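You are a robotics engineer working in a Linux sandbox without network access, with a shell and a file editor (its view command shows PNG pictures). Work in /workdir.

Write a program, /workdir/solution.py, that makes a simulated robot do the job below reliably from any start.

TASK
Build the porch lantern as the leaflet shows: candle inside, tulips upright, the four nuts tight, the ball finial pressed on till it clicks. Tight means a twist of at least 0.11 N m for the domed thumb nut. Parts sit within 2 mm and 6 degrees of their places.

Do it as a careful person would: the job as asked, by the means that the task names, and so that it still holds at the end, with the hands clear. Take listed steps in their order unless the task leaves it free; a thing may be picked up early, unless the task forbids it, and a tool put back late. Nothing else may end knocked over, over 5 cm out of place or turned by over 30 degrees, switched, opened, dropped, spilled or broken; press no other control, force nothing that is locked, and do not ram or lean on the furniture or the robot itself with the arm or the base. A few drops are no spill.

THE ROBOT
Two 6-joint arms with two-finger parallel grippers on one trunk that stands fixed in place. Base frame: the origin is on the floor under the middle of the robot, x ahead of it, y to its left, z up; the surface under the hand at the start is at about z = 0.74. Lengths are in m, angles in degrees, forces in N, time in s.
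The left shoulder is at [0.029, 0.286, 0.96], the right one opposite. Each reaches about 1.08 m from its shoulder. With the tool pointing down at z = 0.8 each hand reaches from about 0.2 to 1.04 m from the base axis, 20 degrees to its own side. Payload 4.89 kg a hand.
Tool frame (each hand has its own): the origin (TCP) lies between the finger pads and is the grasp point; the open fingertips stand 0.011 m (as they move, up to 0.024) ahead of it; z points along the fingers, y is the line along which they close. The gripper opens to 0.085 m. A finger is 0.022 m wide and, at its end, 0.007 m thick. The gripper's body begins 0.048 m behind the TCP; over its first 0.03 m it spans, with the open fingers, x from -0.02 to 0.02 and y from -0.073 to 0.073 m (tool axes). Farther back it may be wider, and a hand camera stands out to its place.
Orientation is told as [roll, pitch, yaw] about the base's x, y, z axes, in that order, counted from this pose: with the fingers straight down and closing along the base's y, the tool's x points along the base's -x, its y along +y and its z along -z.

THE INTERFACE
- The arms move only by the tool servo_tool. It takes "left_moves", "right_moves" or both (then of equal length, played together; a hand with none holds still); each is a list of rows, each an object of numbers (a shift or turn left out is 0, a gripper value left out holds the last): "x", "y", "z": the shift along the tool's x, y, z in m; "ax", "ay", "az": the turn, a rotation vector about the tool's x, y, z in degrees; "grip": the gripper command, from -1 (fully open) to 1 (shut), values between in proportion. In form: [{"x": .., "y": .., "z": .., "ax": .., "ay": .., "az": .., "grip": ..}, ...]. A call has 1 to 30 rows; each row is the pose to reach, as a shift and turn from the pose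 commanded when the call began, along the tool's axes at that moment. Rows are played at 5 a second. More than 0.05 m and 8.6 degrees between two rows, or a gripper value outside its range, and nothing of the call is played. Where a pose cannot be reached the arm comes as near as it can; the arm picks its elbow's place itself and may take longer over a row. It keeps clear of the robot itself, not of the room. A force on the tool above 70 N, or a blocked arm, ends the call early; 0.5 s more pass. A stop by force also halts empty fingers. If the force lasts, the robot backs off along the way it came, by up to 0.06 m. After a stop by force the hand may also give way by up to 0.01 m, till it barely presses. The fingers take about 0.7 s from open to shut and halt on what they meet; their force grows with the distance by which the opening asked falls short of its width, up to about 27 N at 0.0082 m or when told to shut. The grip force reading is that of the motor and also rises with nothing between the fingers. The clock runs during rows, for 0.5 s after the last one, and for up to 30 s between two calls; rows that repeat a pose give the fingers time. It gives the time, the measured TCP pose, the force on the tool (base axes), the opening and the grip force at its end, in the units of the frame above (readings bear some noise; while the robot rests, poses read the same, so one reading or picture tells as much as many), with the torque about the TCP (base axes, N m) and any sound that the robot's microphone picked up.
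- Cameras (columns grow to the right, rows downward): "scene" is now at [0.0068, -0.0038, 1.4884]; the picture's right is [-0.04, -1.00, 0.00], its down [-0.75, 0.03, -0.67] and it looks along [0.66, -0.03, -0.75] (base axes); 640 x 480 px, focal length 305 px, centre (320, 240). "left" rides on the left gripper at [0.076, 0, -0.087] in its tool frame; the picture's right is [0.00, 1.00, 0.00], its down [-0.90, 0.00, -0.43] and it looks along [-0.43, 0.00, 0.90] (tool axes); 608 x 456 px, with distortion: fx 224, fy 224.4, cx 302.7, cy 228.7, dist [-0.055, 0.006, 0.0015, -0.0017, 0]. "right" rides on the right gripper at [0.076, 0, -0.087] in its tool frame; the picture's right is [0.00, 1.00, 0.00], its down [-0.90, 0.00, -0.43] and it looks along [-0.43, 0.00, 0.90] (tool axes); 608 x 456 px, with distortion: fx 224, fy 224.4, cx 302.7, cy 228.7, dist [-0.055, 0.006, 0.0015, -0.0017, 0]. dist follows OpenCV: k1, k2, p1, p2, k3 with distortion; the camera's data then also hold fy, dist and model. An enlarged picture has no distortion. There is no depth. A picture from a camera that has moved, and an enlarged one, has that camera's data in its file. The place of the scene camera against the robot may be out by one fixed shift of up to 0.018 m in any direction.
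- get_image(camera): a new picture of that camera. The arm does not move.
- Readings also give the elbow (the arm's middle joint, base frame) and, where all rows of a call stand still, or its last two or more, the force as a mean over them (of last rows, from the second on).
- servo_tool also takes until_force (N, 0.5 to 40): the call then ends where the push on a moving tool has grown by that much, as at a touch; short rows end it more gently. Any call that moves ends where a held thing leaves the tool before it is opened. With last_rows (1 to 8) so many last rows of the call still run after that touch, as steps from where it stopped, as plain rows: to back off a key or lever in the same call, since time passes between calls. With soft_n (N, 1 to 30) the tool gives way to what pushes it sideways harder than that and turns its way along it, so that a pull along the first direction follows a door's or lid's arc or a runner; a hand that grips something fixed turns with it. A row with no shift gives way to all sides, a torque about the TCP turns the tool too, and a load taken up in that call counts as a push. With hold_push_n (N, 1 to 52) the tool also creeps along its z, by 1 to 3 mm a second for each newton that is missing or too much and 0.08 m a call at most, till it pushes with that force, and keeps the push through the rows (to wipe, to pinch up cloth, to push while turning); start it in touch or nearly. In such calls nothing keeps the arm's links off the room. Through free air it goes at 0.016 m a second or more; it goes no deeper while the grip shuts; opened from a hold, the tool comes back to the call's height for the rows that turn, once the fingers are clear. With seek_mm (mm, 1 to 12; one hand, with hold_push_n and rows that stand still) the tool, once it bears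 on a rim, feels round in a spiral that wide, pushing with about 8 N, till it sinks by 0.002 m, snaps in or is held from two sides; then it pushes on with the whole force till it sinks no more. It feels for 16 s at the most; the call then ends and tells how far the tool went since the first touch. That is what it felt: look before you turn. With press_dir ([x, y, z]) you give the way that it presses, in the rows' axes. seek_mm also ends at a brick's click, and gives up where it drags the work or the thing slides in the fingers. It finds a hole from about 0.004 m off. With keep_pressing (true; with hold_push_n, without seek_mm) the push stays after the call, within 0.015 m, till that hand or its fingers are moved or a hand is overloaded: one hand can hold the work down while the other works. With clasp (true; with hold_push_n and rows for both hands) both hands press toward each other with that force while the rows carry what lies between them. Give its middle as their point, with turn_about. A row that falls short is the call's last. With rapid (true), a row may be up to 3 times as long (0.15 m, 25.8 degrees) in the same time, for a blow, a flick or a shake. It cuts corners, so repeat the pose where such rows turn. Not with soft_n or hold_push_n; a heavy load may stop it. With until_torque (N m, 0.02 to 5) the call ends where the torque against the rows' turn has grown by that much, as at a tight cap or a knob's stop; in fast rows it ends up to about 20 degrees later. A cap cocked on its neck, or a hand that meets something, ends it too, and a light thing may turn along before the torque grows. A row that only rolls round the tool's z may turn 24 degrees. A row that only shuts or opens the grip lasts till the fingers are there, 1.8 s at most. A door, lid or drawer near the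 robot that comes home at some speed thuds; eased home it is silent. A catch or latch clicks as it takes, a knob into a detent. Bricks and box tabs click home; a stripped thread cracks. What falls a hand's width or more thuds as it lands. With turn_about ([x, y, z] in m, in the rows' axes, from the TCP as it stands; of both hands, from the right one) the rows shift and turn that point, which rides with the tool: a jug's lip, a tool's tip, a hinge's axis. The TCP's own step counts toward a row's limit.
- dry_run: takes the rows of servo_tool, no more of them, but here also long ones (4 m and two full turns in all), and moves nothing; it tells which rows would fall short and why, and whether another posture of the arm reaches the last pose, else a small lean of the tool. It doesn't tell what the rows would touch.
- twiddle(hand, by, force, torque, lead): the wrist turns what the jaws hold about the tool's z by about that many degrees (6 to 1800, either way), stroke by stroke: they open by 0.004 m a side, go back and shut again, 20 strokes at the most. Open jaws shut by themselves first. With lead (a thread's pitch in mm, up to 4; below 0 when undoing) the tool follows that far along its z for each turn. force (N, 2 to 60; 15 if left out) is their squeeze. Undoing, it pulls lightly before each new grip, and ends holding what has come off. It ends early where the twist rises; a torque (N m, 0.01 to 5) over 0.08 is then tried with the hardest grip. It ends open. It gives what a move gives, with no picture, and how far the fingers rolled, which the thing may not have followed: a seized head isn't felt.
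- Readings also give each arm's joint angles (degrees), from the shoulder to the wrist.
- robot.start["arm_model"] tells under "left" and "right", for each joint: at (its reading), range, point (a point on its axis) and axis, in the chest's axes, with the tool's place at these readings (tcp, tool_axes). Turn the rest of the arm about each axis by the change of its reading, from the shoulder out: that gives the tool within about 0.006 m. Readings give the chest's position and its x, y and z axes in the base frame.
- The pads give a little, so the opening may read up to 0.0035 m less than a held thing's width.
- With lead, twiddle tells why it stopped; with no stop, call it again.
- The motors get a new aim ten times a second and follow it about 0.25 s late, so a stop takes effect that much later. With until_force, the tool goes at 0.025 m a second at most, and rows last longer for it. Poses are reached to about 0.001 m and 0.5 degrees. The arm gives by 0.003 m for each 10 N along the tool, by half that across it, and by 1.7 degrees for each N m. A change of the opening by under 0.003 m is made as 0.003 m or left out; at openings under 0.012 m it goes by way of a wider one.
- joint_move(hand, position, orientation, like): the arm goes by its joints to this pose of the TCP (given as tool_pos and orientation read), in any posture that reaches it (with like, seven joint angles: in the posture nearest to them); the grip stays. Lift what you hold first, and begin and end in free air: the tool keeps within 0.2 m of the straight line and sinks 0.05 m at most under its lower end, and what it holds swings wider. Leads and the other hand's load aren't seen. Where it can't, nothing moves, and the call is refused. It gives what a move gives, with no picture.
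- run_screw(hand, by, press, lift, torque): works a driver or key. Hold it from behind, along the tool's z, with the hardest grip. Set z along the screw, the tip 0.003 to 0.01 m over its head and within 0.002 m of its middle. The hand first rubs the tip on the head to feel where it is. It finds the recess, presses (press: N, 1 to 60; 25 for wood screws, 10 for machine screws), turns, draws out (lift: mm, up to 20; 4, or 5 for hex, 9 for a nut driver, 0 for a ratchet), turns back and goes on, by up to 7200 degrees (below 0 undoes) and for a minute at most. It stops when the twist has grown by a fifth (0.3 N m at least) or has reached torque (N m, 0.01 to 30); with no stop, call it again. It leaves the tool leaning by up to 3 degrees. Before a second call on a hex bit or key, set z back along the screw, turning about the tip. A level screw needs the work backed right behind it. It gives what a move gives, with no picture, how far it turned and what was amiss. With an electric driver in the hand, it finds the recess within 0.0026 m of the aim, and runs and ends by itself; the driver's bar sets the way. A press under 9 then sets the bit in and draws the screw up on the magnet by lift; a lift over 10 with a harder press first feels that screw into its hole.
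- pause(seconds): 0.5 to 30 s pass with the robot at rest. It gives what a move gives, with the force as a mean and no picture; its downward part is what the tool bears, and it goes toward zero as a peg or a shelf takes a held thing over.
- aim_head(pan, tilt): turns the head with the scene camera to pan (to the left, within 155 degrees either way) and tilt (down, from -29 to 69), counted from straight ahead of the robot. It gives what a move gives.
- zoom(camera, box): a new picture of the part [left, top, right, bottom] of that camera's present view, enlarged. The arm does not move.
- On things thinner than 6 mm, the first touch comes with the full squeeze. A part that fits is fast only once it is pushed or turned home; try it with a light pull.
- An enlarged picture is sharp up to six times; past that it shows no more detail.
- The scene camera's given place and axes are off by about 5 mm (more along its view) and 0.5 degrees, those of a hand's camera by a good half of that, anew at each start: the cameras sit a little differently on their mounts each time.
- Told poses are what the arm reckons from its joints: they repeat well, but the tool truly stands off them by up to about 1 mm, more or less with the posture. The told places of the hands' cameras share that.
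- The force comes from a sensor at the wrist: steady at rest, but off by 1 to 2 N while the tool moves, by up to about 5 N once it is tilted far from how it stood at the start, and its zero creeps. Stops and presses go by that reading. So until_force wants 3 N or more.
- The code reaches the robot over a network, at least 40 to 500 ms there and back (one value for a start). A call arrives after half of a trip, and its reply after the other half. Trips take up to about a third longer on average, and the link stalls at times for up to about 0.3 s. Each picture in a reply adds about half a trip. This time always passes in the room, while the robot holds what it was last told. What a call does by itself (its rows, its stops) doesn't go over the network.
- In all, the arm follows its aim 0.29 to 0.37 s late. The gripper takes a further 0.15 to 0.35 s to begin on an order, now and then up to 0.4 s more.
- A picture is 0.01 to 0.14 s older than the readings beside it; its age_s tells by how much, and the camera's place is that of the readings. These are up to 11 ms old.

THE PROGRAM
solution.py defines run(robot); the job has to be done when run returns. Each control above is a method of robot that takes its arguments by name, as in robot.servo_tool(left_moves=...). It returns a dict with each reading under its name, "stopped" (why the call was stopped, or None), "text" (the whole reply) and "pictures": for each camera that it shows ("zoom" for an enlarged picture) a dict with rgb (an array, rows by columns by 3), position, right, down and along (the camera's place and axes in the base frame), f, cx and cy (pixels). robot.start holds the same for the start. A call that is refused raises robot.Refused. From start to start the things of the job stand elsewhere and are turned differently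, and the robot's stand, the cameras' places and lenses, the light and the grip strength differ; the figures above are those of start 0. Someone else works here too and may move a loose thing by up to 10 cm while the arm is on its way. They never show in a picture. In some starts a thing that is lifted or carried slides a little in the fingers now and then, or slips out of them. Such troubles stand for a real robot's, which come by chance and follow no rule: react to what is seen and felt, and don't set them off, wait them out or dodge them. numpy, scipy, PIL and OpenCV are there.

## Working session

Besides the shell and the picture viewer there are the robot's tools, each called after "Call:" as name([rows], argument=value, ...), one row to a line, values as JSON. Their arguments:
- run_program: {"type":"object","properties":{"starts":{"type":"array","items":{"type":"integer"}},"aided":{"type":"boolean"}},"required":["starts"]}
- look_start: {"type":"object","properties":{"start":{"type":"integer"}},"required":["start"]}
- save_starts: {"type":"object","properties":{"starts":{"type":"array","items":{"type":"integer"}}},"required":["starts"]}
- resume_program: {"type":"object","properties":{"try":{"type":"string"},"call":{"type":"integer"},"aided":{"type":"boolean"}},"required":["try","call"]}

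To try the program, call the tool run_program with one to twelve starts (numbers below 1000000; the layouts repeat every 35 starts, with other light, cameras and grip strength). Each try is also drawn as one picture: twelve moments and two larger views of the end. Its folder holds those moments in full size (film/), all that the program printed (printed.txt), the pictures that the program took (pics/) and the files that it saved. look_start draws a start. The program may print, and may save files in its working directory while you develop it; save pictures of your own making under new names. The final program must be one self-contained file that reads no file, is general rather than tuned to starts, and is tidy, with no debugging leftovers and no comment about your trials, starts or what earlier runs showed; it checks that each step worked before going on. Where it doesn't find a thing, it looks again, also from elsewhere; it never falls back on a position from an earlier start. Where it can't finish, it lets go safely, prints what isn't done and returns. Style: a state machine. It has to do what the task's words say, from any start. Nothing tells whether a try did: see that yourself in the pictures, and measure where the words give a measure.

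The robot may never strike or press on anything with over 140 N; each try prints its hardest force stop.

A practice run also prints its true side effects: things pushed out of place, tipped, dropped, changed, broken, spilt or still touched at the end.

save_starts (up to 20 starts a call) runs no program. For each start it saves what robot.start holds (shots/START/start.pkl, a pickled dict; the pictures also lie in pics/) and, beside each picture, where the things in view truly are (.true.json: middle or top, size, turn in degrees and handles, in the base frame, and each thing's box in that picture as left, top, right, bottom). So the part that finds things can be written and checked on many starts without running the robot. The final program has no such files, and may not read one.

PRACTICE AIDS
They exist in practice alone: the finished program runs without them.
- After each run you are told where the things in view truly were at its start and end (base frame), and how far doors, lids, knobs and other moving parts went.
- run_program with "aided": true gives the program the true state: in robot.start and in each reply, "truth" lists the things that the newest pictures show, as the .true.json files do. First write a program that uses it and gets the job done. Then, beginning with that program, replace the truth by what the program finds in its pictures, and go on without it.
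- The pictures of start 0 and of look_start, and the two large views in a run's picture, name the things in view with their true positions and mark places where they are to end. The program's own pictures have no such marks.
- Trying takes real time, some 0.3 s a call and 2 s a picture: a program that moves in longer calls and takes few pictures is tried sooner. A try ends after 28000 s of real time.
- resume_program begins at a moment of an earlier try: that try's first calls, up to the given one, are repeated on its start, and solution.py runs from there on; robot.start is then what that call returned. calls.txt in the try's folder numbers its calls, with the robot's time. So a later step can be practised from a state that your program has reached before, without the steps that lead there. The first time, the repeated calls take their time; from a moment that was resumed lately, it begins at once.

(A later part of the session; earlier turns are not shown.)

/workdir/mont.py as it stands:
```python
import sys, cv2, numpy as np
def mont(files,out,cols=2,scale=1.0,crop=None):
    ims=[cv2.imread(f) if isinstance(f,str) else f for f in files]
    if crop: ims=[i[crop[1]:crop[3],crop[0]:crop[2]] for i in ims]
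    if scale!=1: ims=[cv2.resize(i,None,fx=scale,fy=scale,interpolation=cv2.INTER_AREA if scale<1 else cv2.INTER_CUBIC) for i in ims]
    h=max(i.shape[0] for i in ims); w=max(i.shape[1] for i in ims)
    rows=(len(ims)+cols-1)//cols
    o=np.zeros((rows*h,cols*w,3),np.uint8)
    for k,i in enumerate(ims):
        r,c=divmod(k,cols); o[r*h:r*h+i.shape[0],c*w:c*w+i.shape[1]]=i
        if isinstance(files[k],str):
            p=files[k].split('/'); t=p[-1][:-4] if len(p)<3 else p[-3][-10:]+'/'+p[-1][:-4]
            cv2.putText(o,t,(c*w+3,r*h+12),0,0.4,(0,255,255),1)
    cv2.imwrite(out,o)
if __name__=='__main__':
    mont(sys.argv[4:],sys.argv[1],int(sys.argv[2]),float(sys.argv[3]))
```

View /workdir/runs/055_start204/film.png

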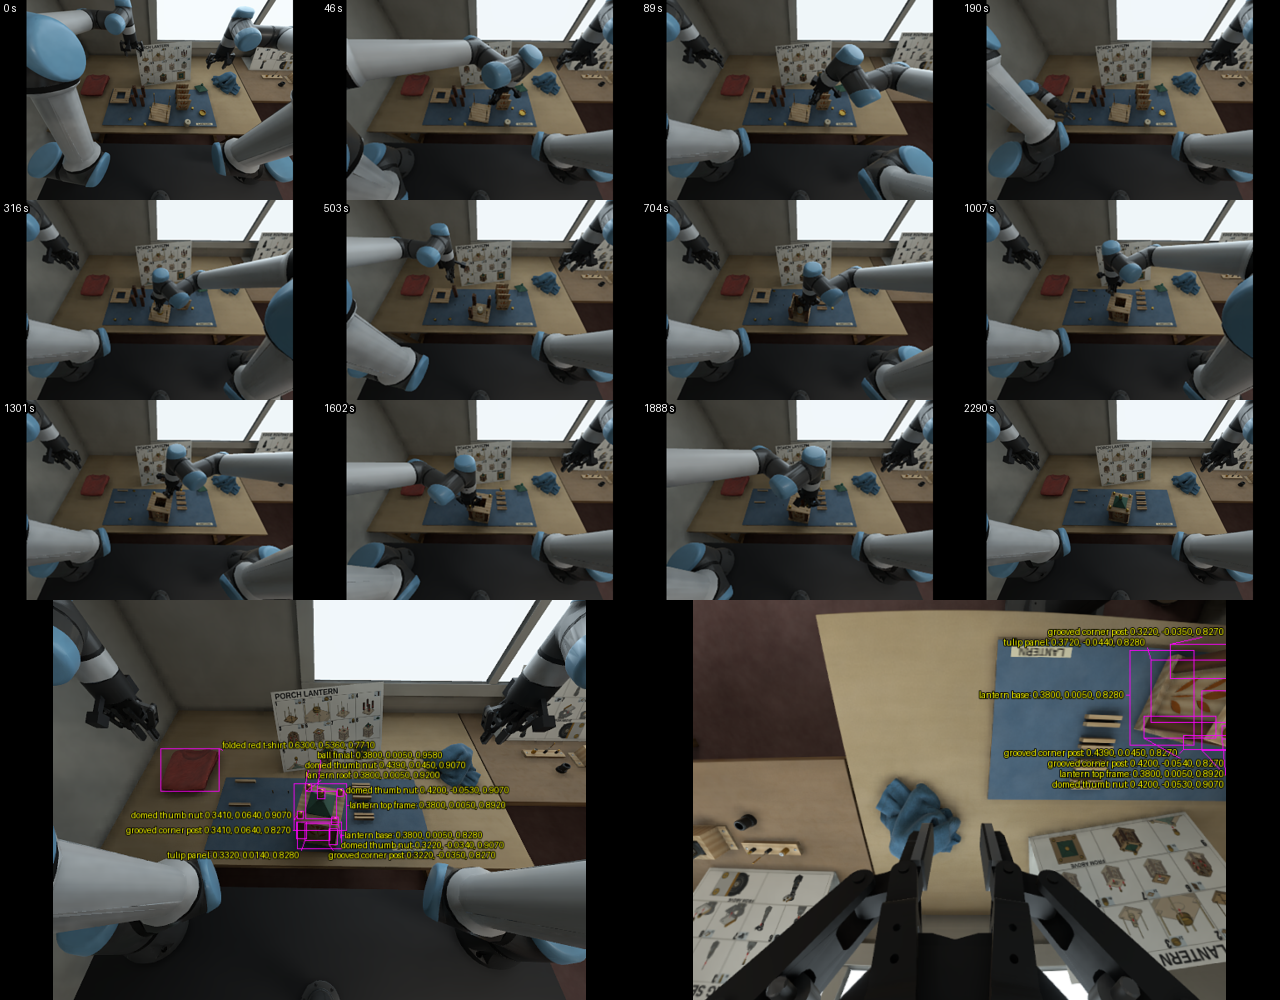

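```bash
cd /workdir && python3 - <<'E'
import cv2,glob,sys
from mont import mont
fs=[sorted(glob.glob(d+'/film/*.png'))[-1] for d in sorted(glob.glob('runs/055_start*'))]
mont(fs,'tmp/m55b.png',3,1.7,(160,130,480,290))
E
head -n 5 runs/055_start204/calls.txt; cat runs/055_start204/printed.txt; ls runs/055_start204/pics/*.png | wc -l; grep -n "def " solution.py | sed -n 1,400p | awk -F'def ' '{print $2}' | cut -d'(' -f1 | tr '\n' ' '
```

```text
1 5.4 s servo_tool
2 9.0 s servo_tool
3 9.4 s zoom
4 14.5 s servo_tool
5 14.9 s zoom
fitted a holder
fitted a candle
fitted a post
fitted a post
fitted a post
fitted a post
fitted a panel
fitted a panel
fitted a panel
fitted a panel
fitted a frame
the nut stands 0.16 N m
fitted a nut
the nut stands 0.16 N m
fitted a nut
the nut stands 0.17 N m
fitted a nut
the nut stands 0.16 N m
fitted a nut
fitted a roof
the finial has clicked
fitted a finial
the lantern is built
173
turn pose level inverse apply shifted moved unit norm cross rotvec angle_between signed_angle yaw_of wrap swing blend gap rectangle circle __init__ distance hides box __init__ clearance __init__ edge line loop struts ring drum ball samples add filling corners middle radius make_base make_holder make_candle make_post make_panel make_frame make_nut make_roof make_finial make_mat make_leaflet toned told_pose __init__ eye project rays on_plane inside smoothed balance coloured edginess hidden hidden_from sample outline misses pull slopes support steepest find_edges nudged merit evidence colour_share fit look_up edge_layers spread_for likeness scan calibrate upright fingertip prism fingers tube __init__ solve tool_at sweep allows __init__ read T opening force lever droop clicked call play line follow go rise settle set_opening shut_on parts links shuns hand fits perches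 crossings foothold route travel leaning look lens_of zoom_on middle tilt head_down square_tilt heading bottom top resting stances grid end_over_end look_alikes right_way_up redness tumbled best_of step_for unspun __init__ on_mat floor on_floor everywhere around on_table on_ledges lantern lantern_parts surroundings things room screens skyline near_lantern foreseen room_at free_spots missing is_free may_lean doubt is_resting rests landed refine rested attempt examine sightings search add lose verify fit_lantern place_base is_other_kind search_base find_leaflet refine_mat refine_leaflet around __init__ other obstacles travel try_travel unbar park employ nearer_first find_mat find_leaflet overhead find_base calibrate_camera survey peer overviews measure measure_held measure_both find_lantern measure_fitted leaflet_order grips end_grips nips squeezes pinches tipping askew pokes sliding spun __init__ ease takes puts fitting raising_leans setting_down standing righting moves is_shut_in staging escapes can_slide clears_edge draws freeing pushing plan __init__ advance arm held survey choose clearing hunt locate approach grasp take_over draw push lift put_back gripping has_slid planner carry over_seat height align lower insert missed twist run_down tighten strain ease_off straddle press has_clicked push_home let_go release check set_down leave regrip recover raise_load retry set_aside abort finish report run 
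```

View /workdir/tmp/m55b.png

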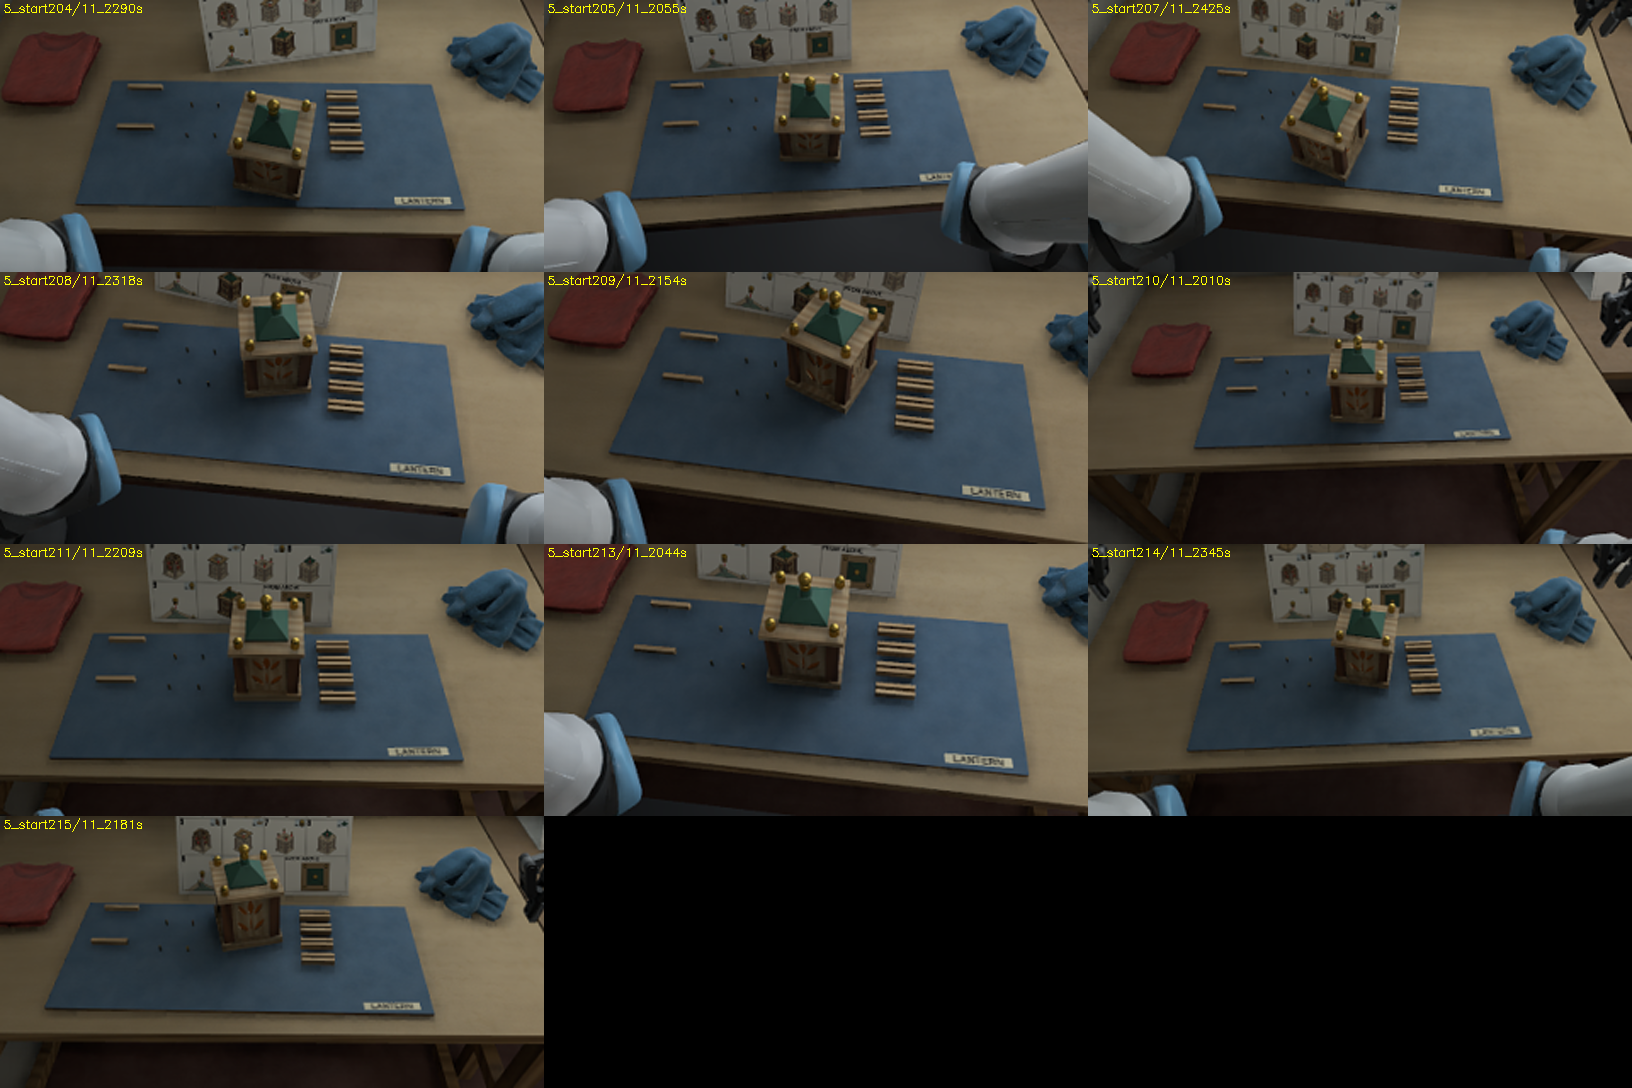

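```bash
cd /workdir && for d in runs/055_start*; do echo == $d; grep -v "^fitted\|the lantern is built\|finial has" $d/printed.txt | grep -v "nut stands" ; grep "nut stands" $d/printed.txt | awk '{printf "%s ",$4}'; echo; done; ls runs/055_start204/pics/*.png | xargs -n1 basename | tr '\n' ' '; echo; awk '{print $1,$2}' runs/055_start204/calls.txt | awk '$2>850 && $2<1100' | sed -n '1p;$p'
```

```text
== runs/055_start204
0.16 0.16 0.17 0.16 
== runs/055_start205
lift: the left arm stopped in row 4 (left hand): the held thing left the tool; the commanded pose is now the measured one
0.17 0.19 0.17 0.16 
== runs/055_start207
set_down: the right arm stopped in row 6 (right hand): the held thing left the tool; the commanded pose is now the measured one
0.18 0.23 0.18 0.22 
== runs/055_start208
grasp: the fingers met something on the way to the nut
grasp: the fingers met something on the way to the nut
0.16 0.15 0.17 0.14 
== runs/055_start209
set_down: the left arm stopped in row 13 (left hand): the held thing left the tool; the commanded pose is now the measured one
0.20 0.17 0.20 0.16 
== runs/055_start210
0.18 0.15 0.21 0.16 
== runs/055_start211
approach: the holder is not where it was
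set_down: the left arm stopped in row 25 (left hand): the held thing left the tool; the commanded pose is now the measured one
0.18 0.18 0.18 0.23 
== runs/055_start213
0.17 0.23 0.18 0.18 
== runs/055_start214
locate: the nut is not where it was
lift: the left arm stopped in row 4 (left hand): the held thing left the tool; the commanded pose is now the measured one
lift: the right arm stopped in row 4 (right hand): the held thing left the tool; the commanded pose is now the measured one
0.18 0.15 0.18 0.17 
== runs/055_start215
set_down: the left arm stopped in row 21 (left hand): the held thing left the tool; the commanded pose is now the measured one
set_down: the left arm stopped in row 5 (left hand): the held thing left the tool; the commanded pose is now the measured one
the roof is gone from its place
set_down: the right arm stopped in row 27 (right hand): the held thing left the tool; the commanded pose is now the measured one
0.18 0.16 0.17 0.17 
000_left.png 000_right.png 000_scene.png 004_zoom.png 007_zoom.png 009_zoom.png 012_zoom.png 015_zoom.png 018_zoom.png 021_zoom.png 024_zoom.png 027_zoom.png 030_zoom.png 032_zoom.png 036_zoom.png 039_zoom.png 042_zoom.png 045_zoom.png 048_zoom.png 050_zoom.png 053_zoom.png 056_zoom.png 059_zoom.png 061_zoom.png 065_zoom.png 069_zoom.png 077_zoom.png 080_zoom.png 089_zoom.png 093_zoom.png 100_zoom.png 103_zoom.png 104_zoom.png 108_zoom.png 109_zoom.png 117_zoom.png 119_zoom.png 123_zoom.png 129_zoom.png 132_zoom.png 133_zoom.png 136_zoom.png 137_zoom.png 147_zoom.png 151_zoom.png 154_zoom.png 161_zoom.png 163_zoom.png 164_zoom.png 173_zoom.png 176_zoom.png 178_zoom.png 184_zoom.png 187_zoom.png 188_zoom.png 195_zoom.png 198_zoom.png 200_zoom.png 208_zoom.png 211_zoom.png 212_zoom.png 219_zoom.png 222_zoom.png 224_zoom.png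 230_zoom.png 232_zoom.png 233_zoom.png 241_zoom.png 245_zoom.png 248_zoom.png 254_zoom.png 256_zoom.png 257_zoom.png 265_zoom.png 267_zoom.png 269_zoom.png 276_zoom.png 278_zoom.png 279_zoom.png 285_zoom.png 288_zoom.png 290_zoom.png 296_zoom.png 298_zoom.png 299_zoom.png 306_zoom.png 308_zoom.png 310_zoom.png 316_zoom.png 318_zoom.png 319_zoom.png 326_zoom.png 329_zoom.png 332_zoom.png 339_zoom.png 341_zoom.png 343_zoom.png 344_zoom.png 353_zoom.png 359_zoom.png 362_zoom.png 368_zoom.png 370_zoom.png 371_zoom.png 383_zoom.png 385_zoom.png 395_zoom.png 397_zoom.png 399_zoom.png 405_zoom.png 407_zoom.png 414_zoom.png 416_zoom.png 422_zoom.png 424_zoom.png 425_zoom.png 438_zoom.png 440_zoom.png 452_zoom.png 455_zoom.png 458_zoom.png 464_zoom.png 466_zoom.png 475_zoom.png 477_zoom.png 483_zoom.png 485_zoom.png 493_zoom.png 495_zoom.png 501_zoom.png 505_zoom.png 506_zoom.png 520_zoom.png 522_zoom.png 531_zoom.png 535_zoom.png 537_zoom.png 541_zoom.png 543_zoom.png 546_zoom.png 548_zoom.png 551_zoom.png 553_zoom.png 556_zoom.png 558_zoom.png 564_zoom.png 566_zoom.png 572_zoom.png 574_zoom.png 580_zoom.png 583_zoom.png 584_zoom.png 594_zoom.png 596_zoom.png 614_zoom.png 617_zoom.png 621_zoom.png 627_zoom.png 630_zoom.png 631_zoom.png 636_zoom.png 638_zoom.png 640_zoom.png 646_zoom.png 648_zoom.png 654_zoom.png 656_zoom.png 664_zoom.png 666_zoom.png 667_zoom.png 672_zoom.png 673_zoom.png 679_zoom.png 
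316 851.8
349 1096.8
```

```bash
cd /workdir && python3 - <<'E'
import cv2,glob,re,os
from mont import mont
d='runs/055_start204'
t={int(l.split()[0]):float(l.split()[1]) for l in open(d+'/calls.txt') if l.split() and l.split()[0].isdigit()}
fs=sorted(glob.glob(d+'/pics/*.png'),key=lambda f:int(os.path.basename(f).split('_')[0]))
sel=[f for f in fs if 780<t.get(int(os.path.basename(f).split('_')[0]),0)<1020]
print(len(sel))
mont(sel,'tmp/m55c.png',6,0.42)
E
```

```text
13
```

View /workdir/tmp/m55c.png

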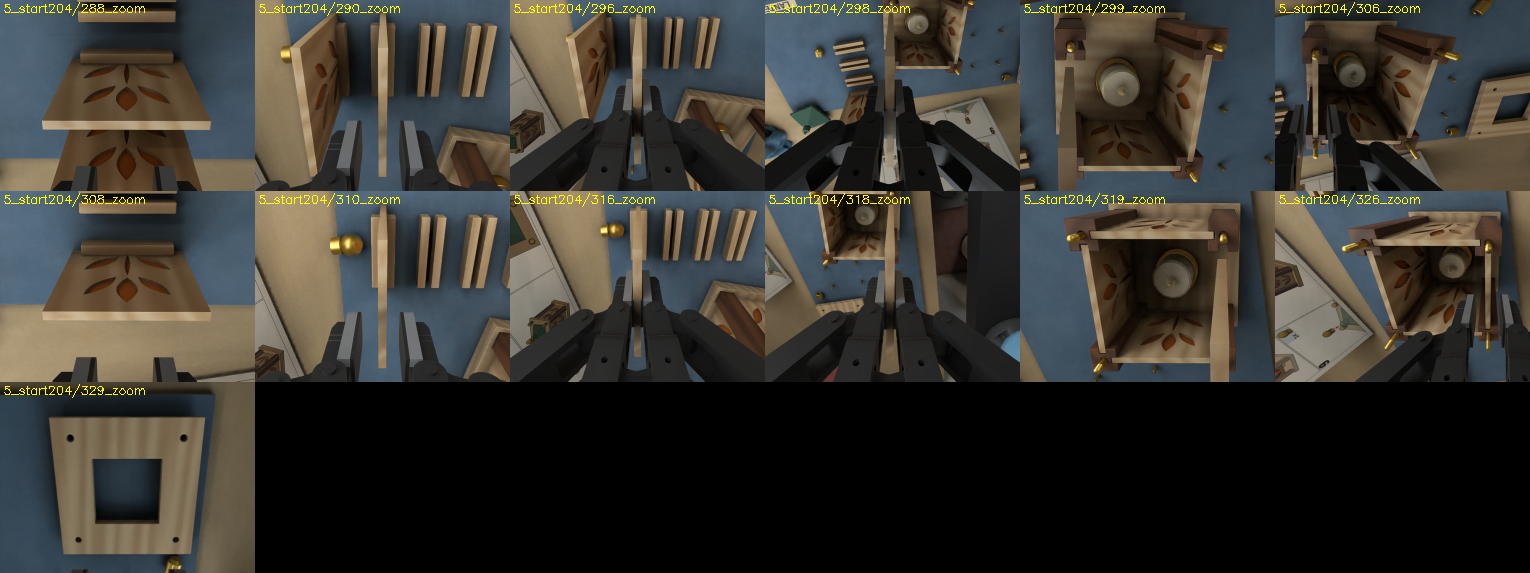

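```bash
cd /workdir && python3 - <<'E'
import cv2,glob,re,os,json,numpy as np
from mont import mont
rows=[]
for d in sorted(glob.glob('runs/055_start*'))[1:]:
    fs=sorted(glob.glob(d+'/pics/*.png'),key=lambda f:int(os.path.basename(f).split('_')[0]))
    sel=[f for f in fs if 312<=int(os.path.basename(f).split('_')[0])][:10]
    rows+=sel
mont(rows,'tmp/m55d.png',10,0.3)
E
```

```text
(no output)
```

View /workdir/tmp/m55d.png

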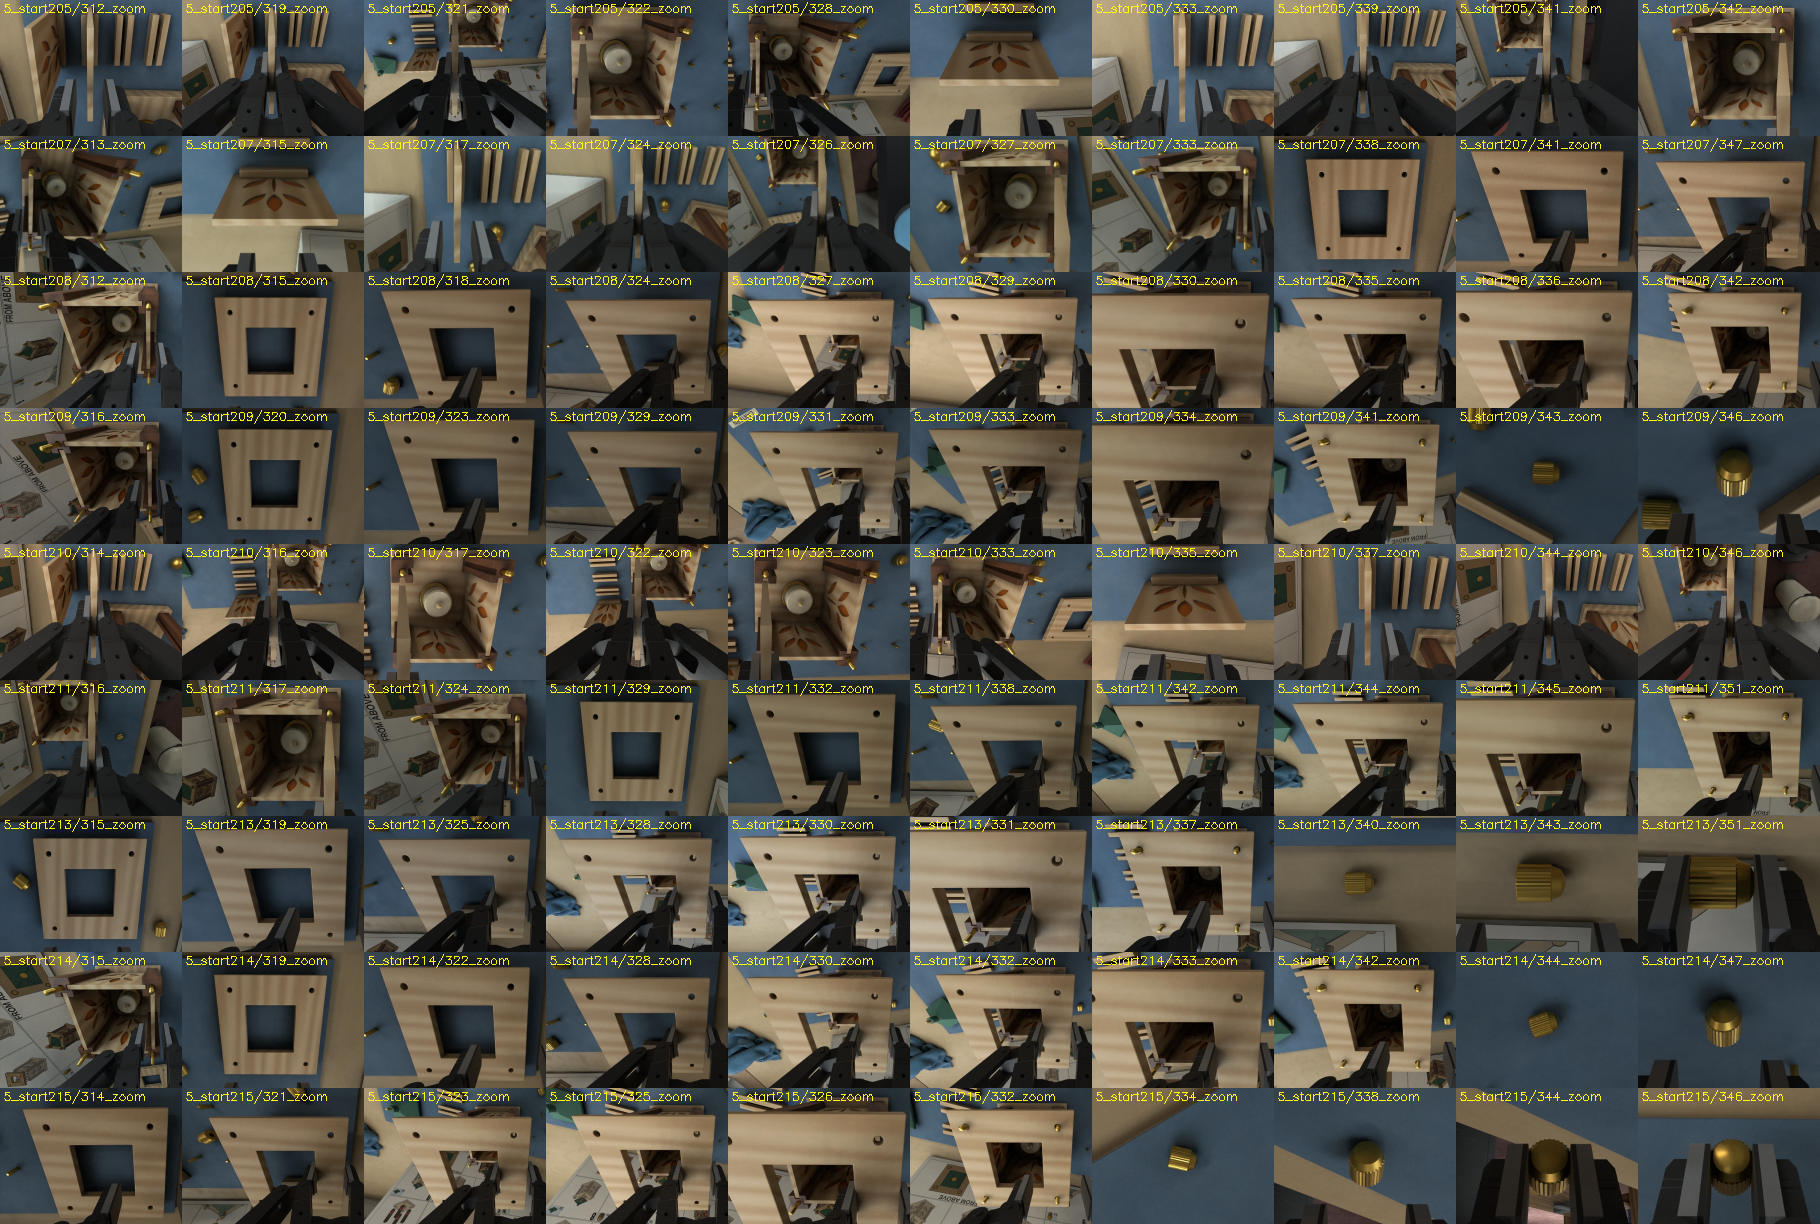

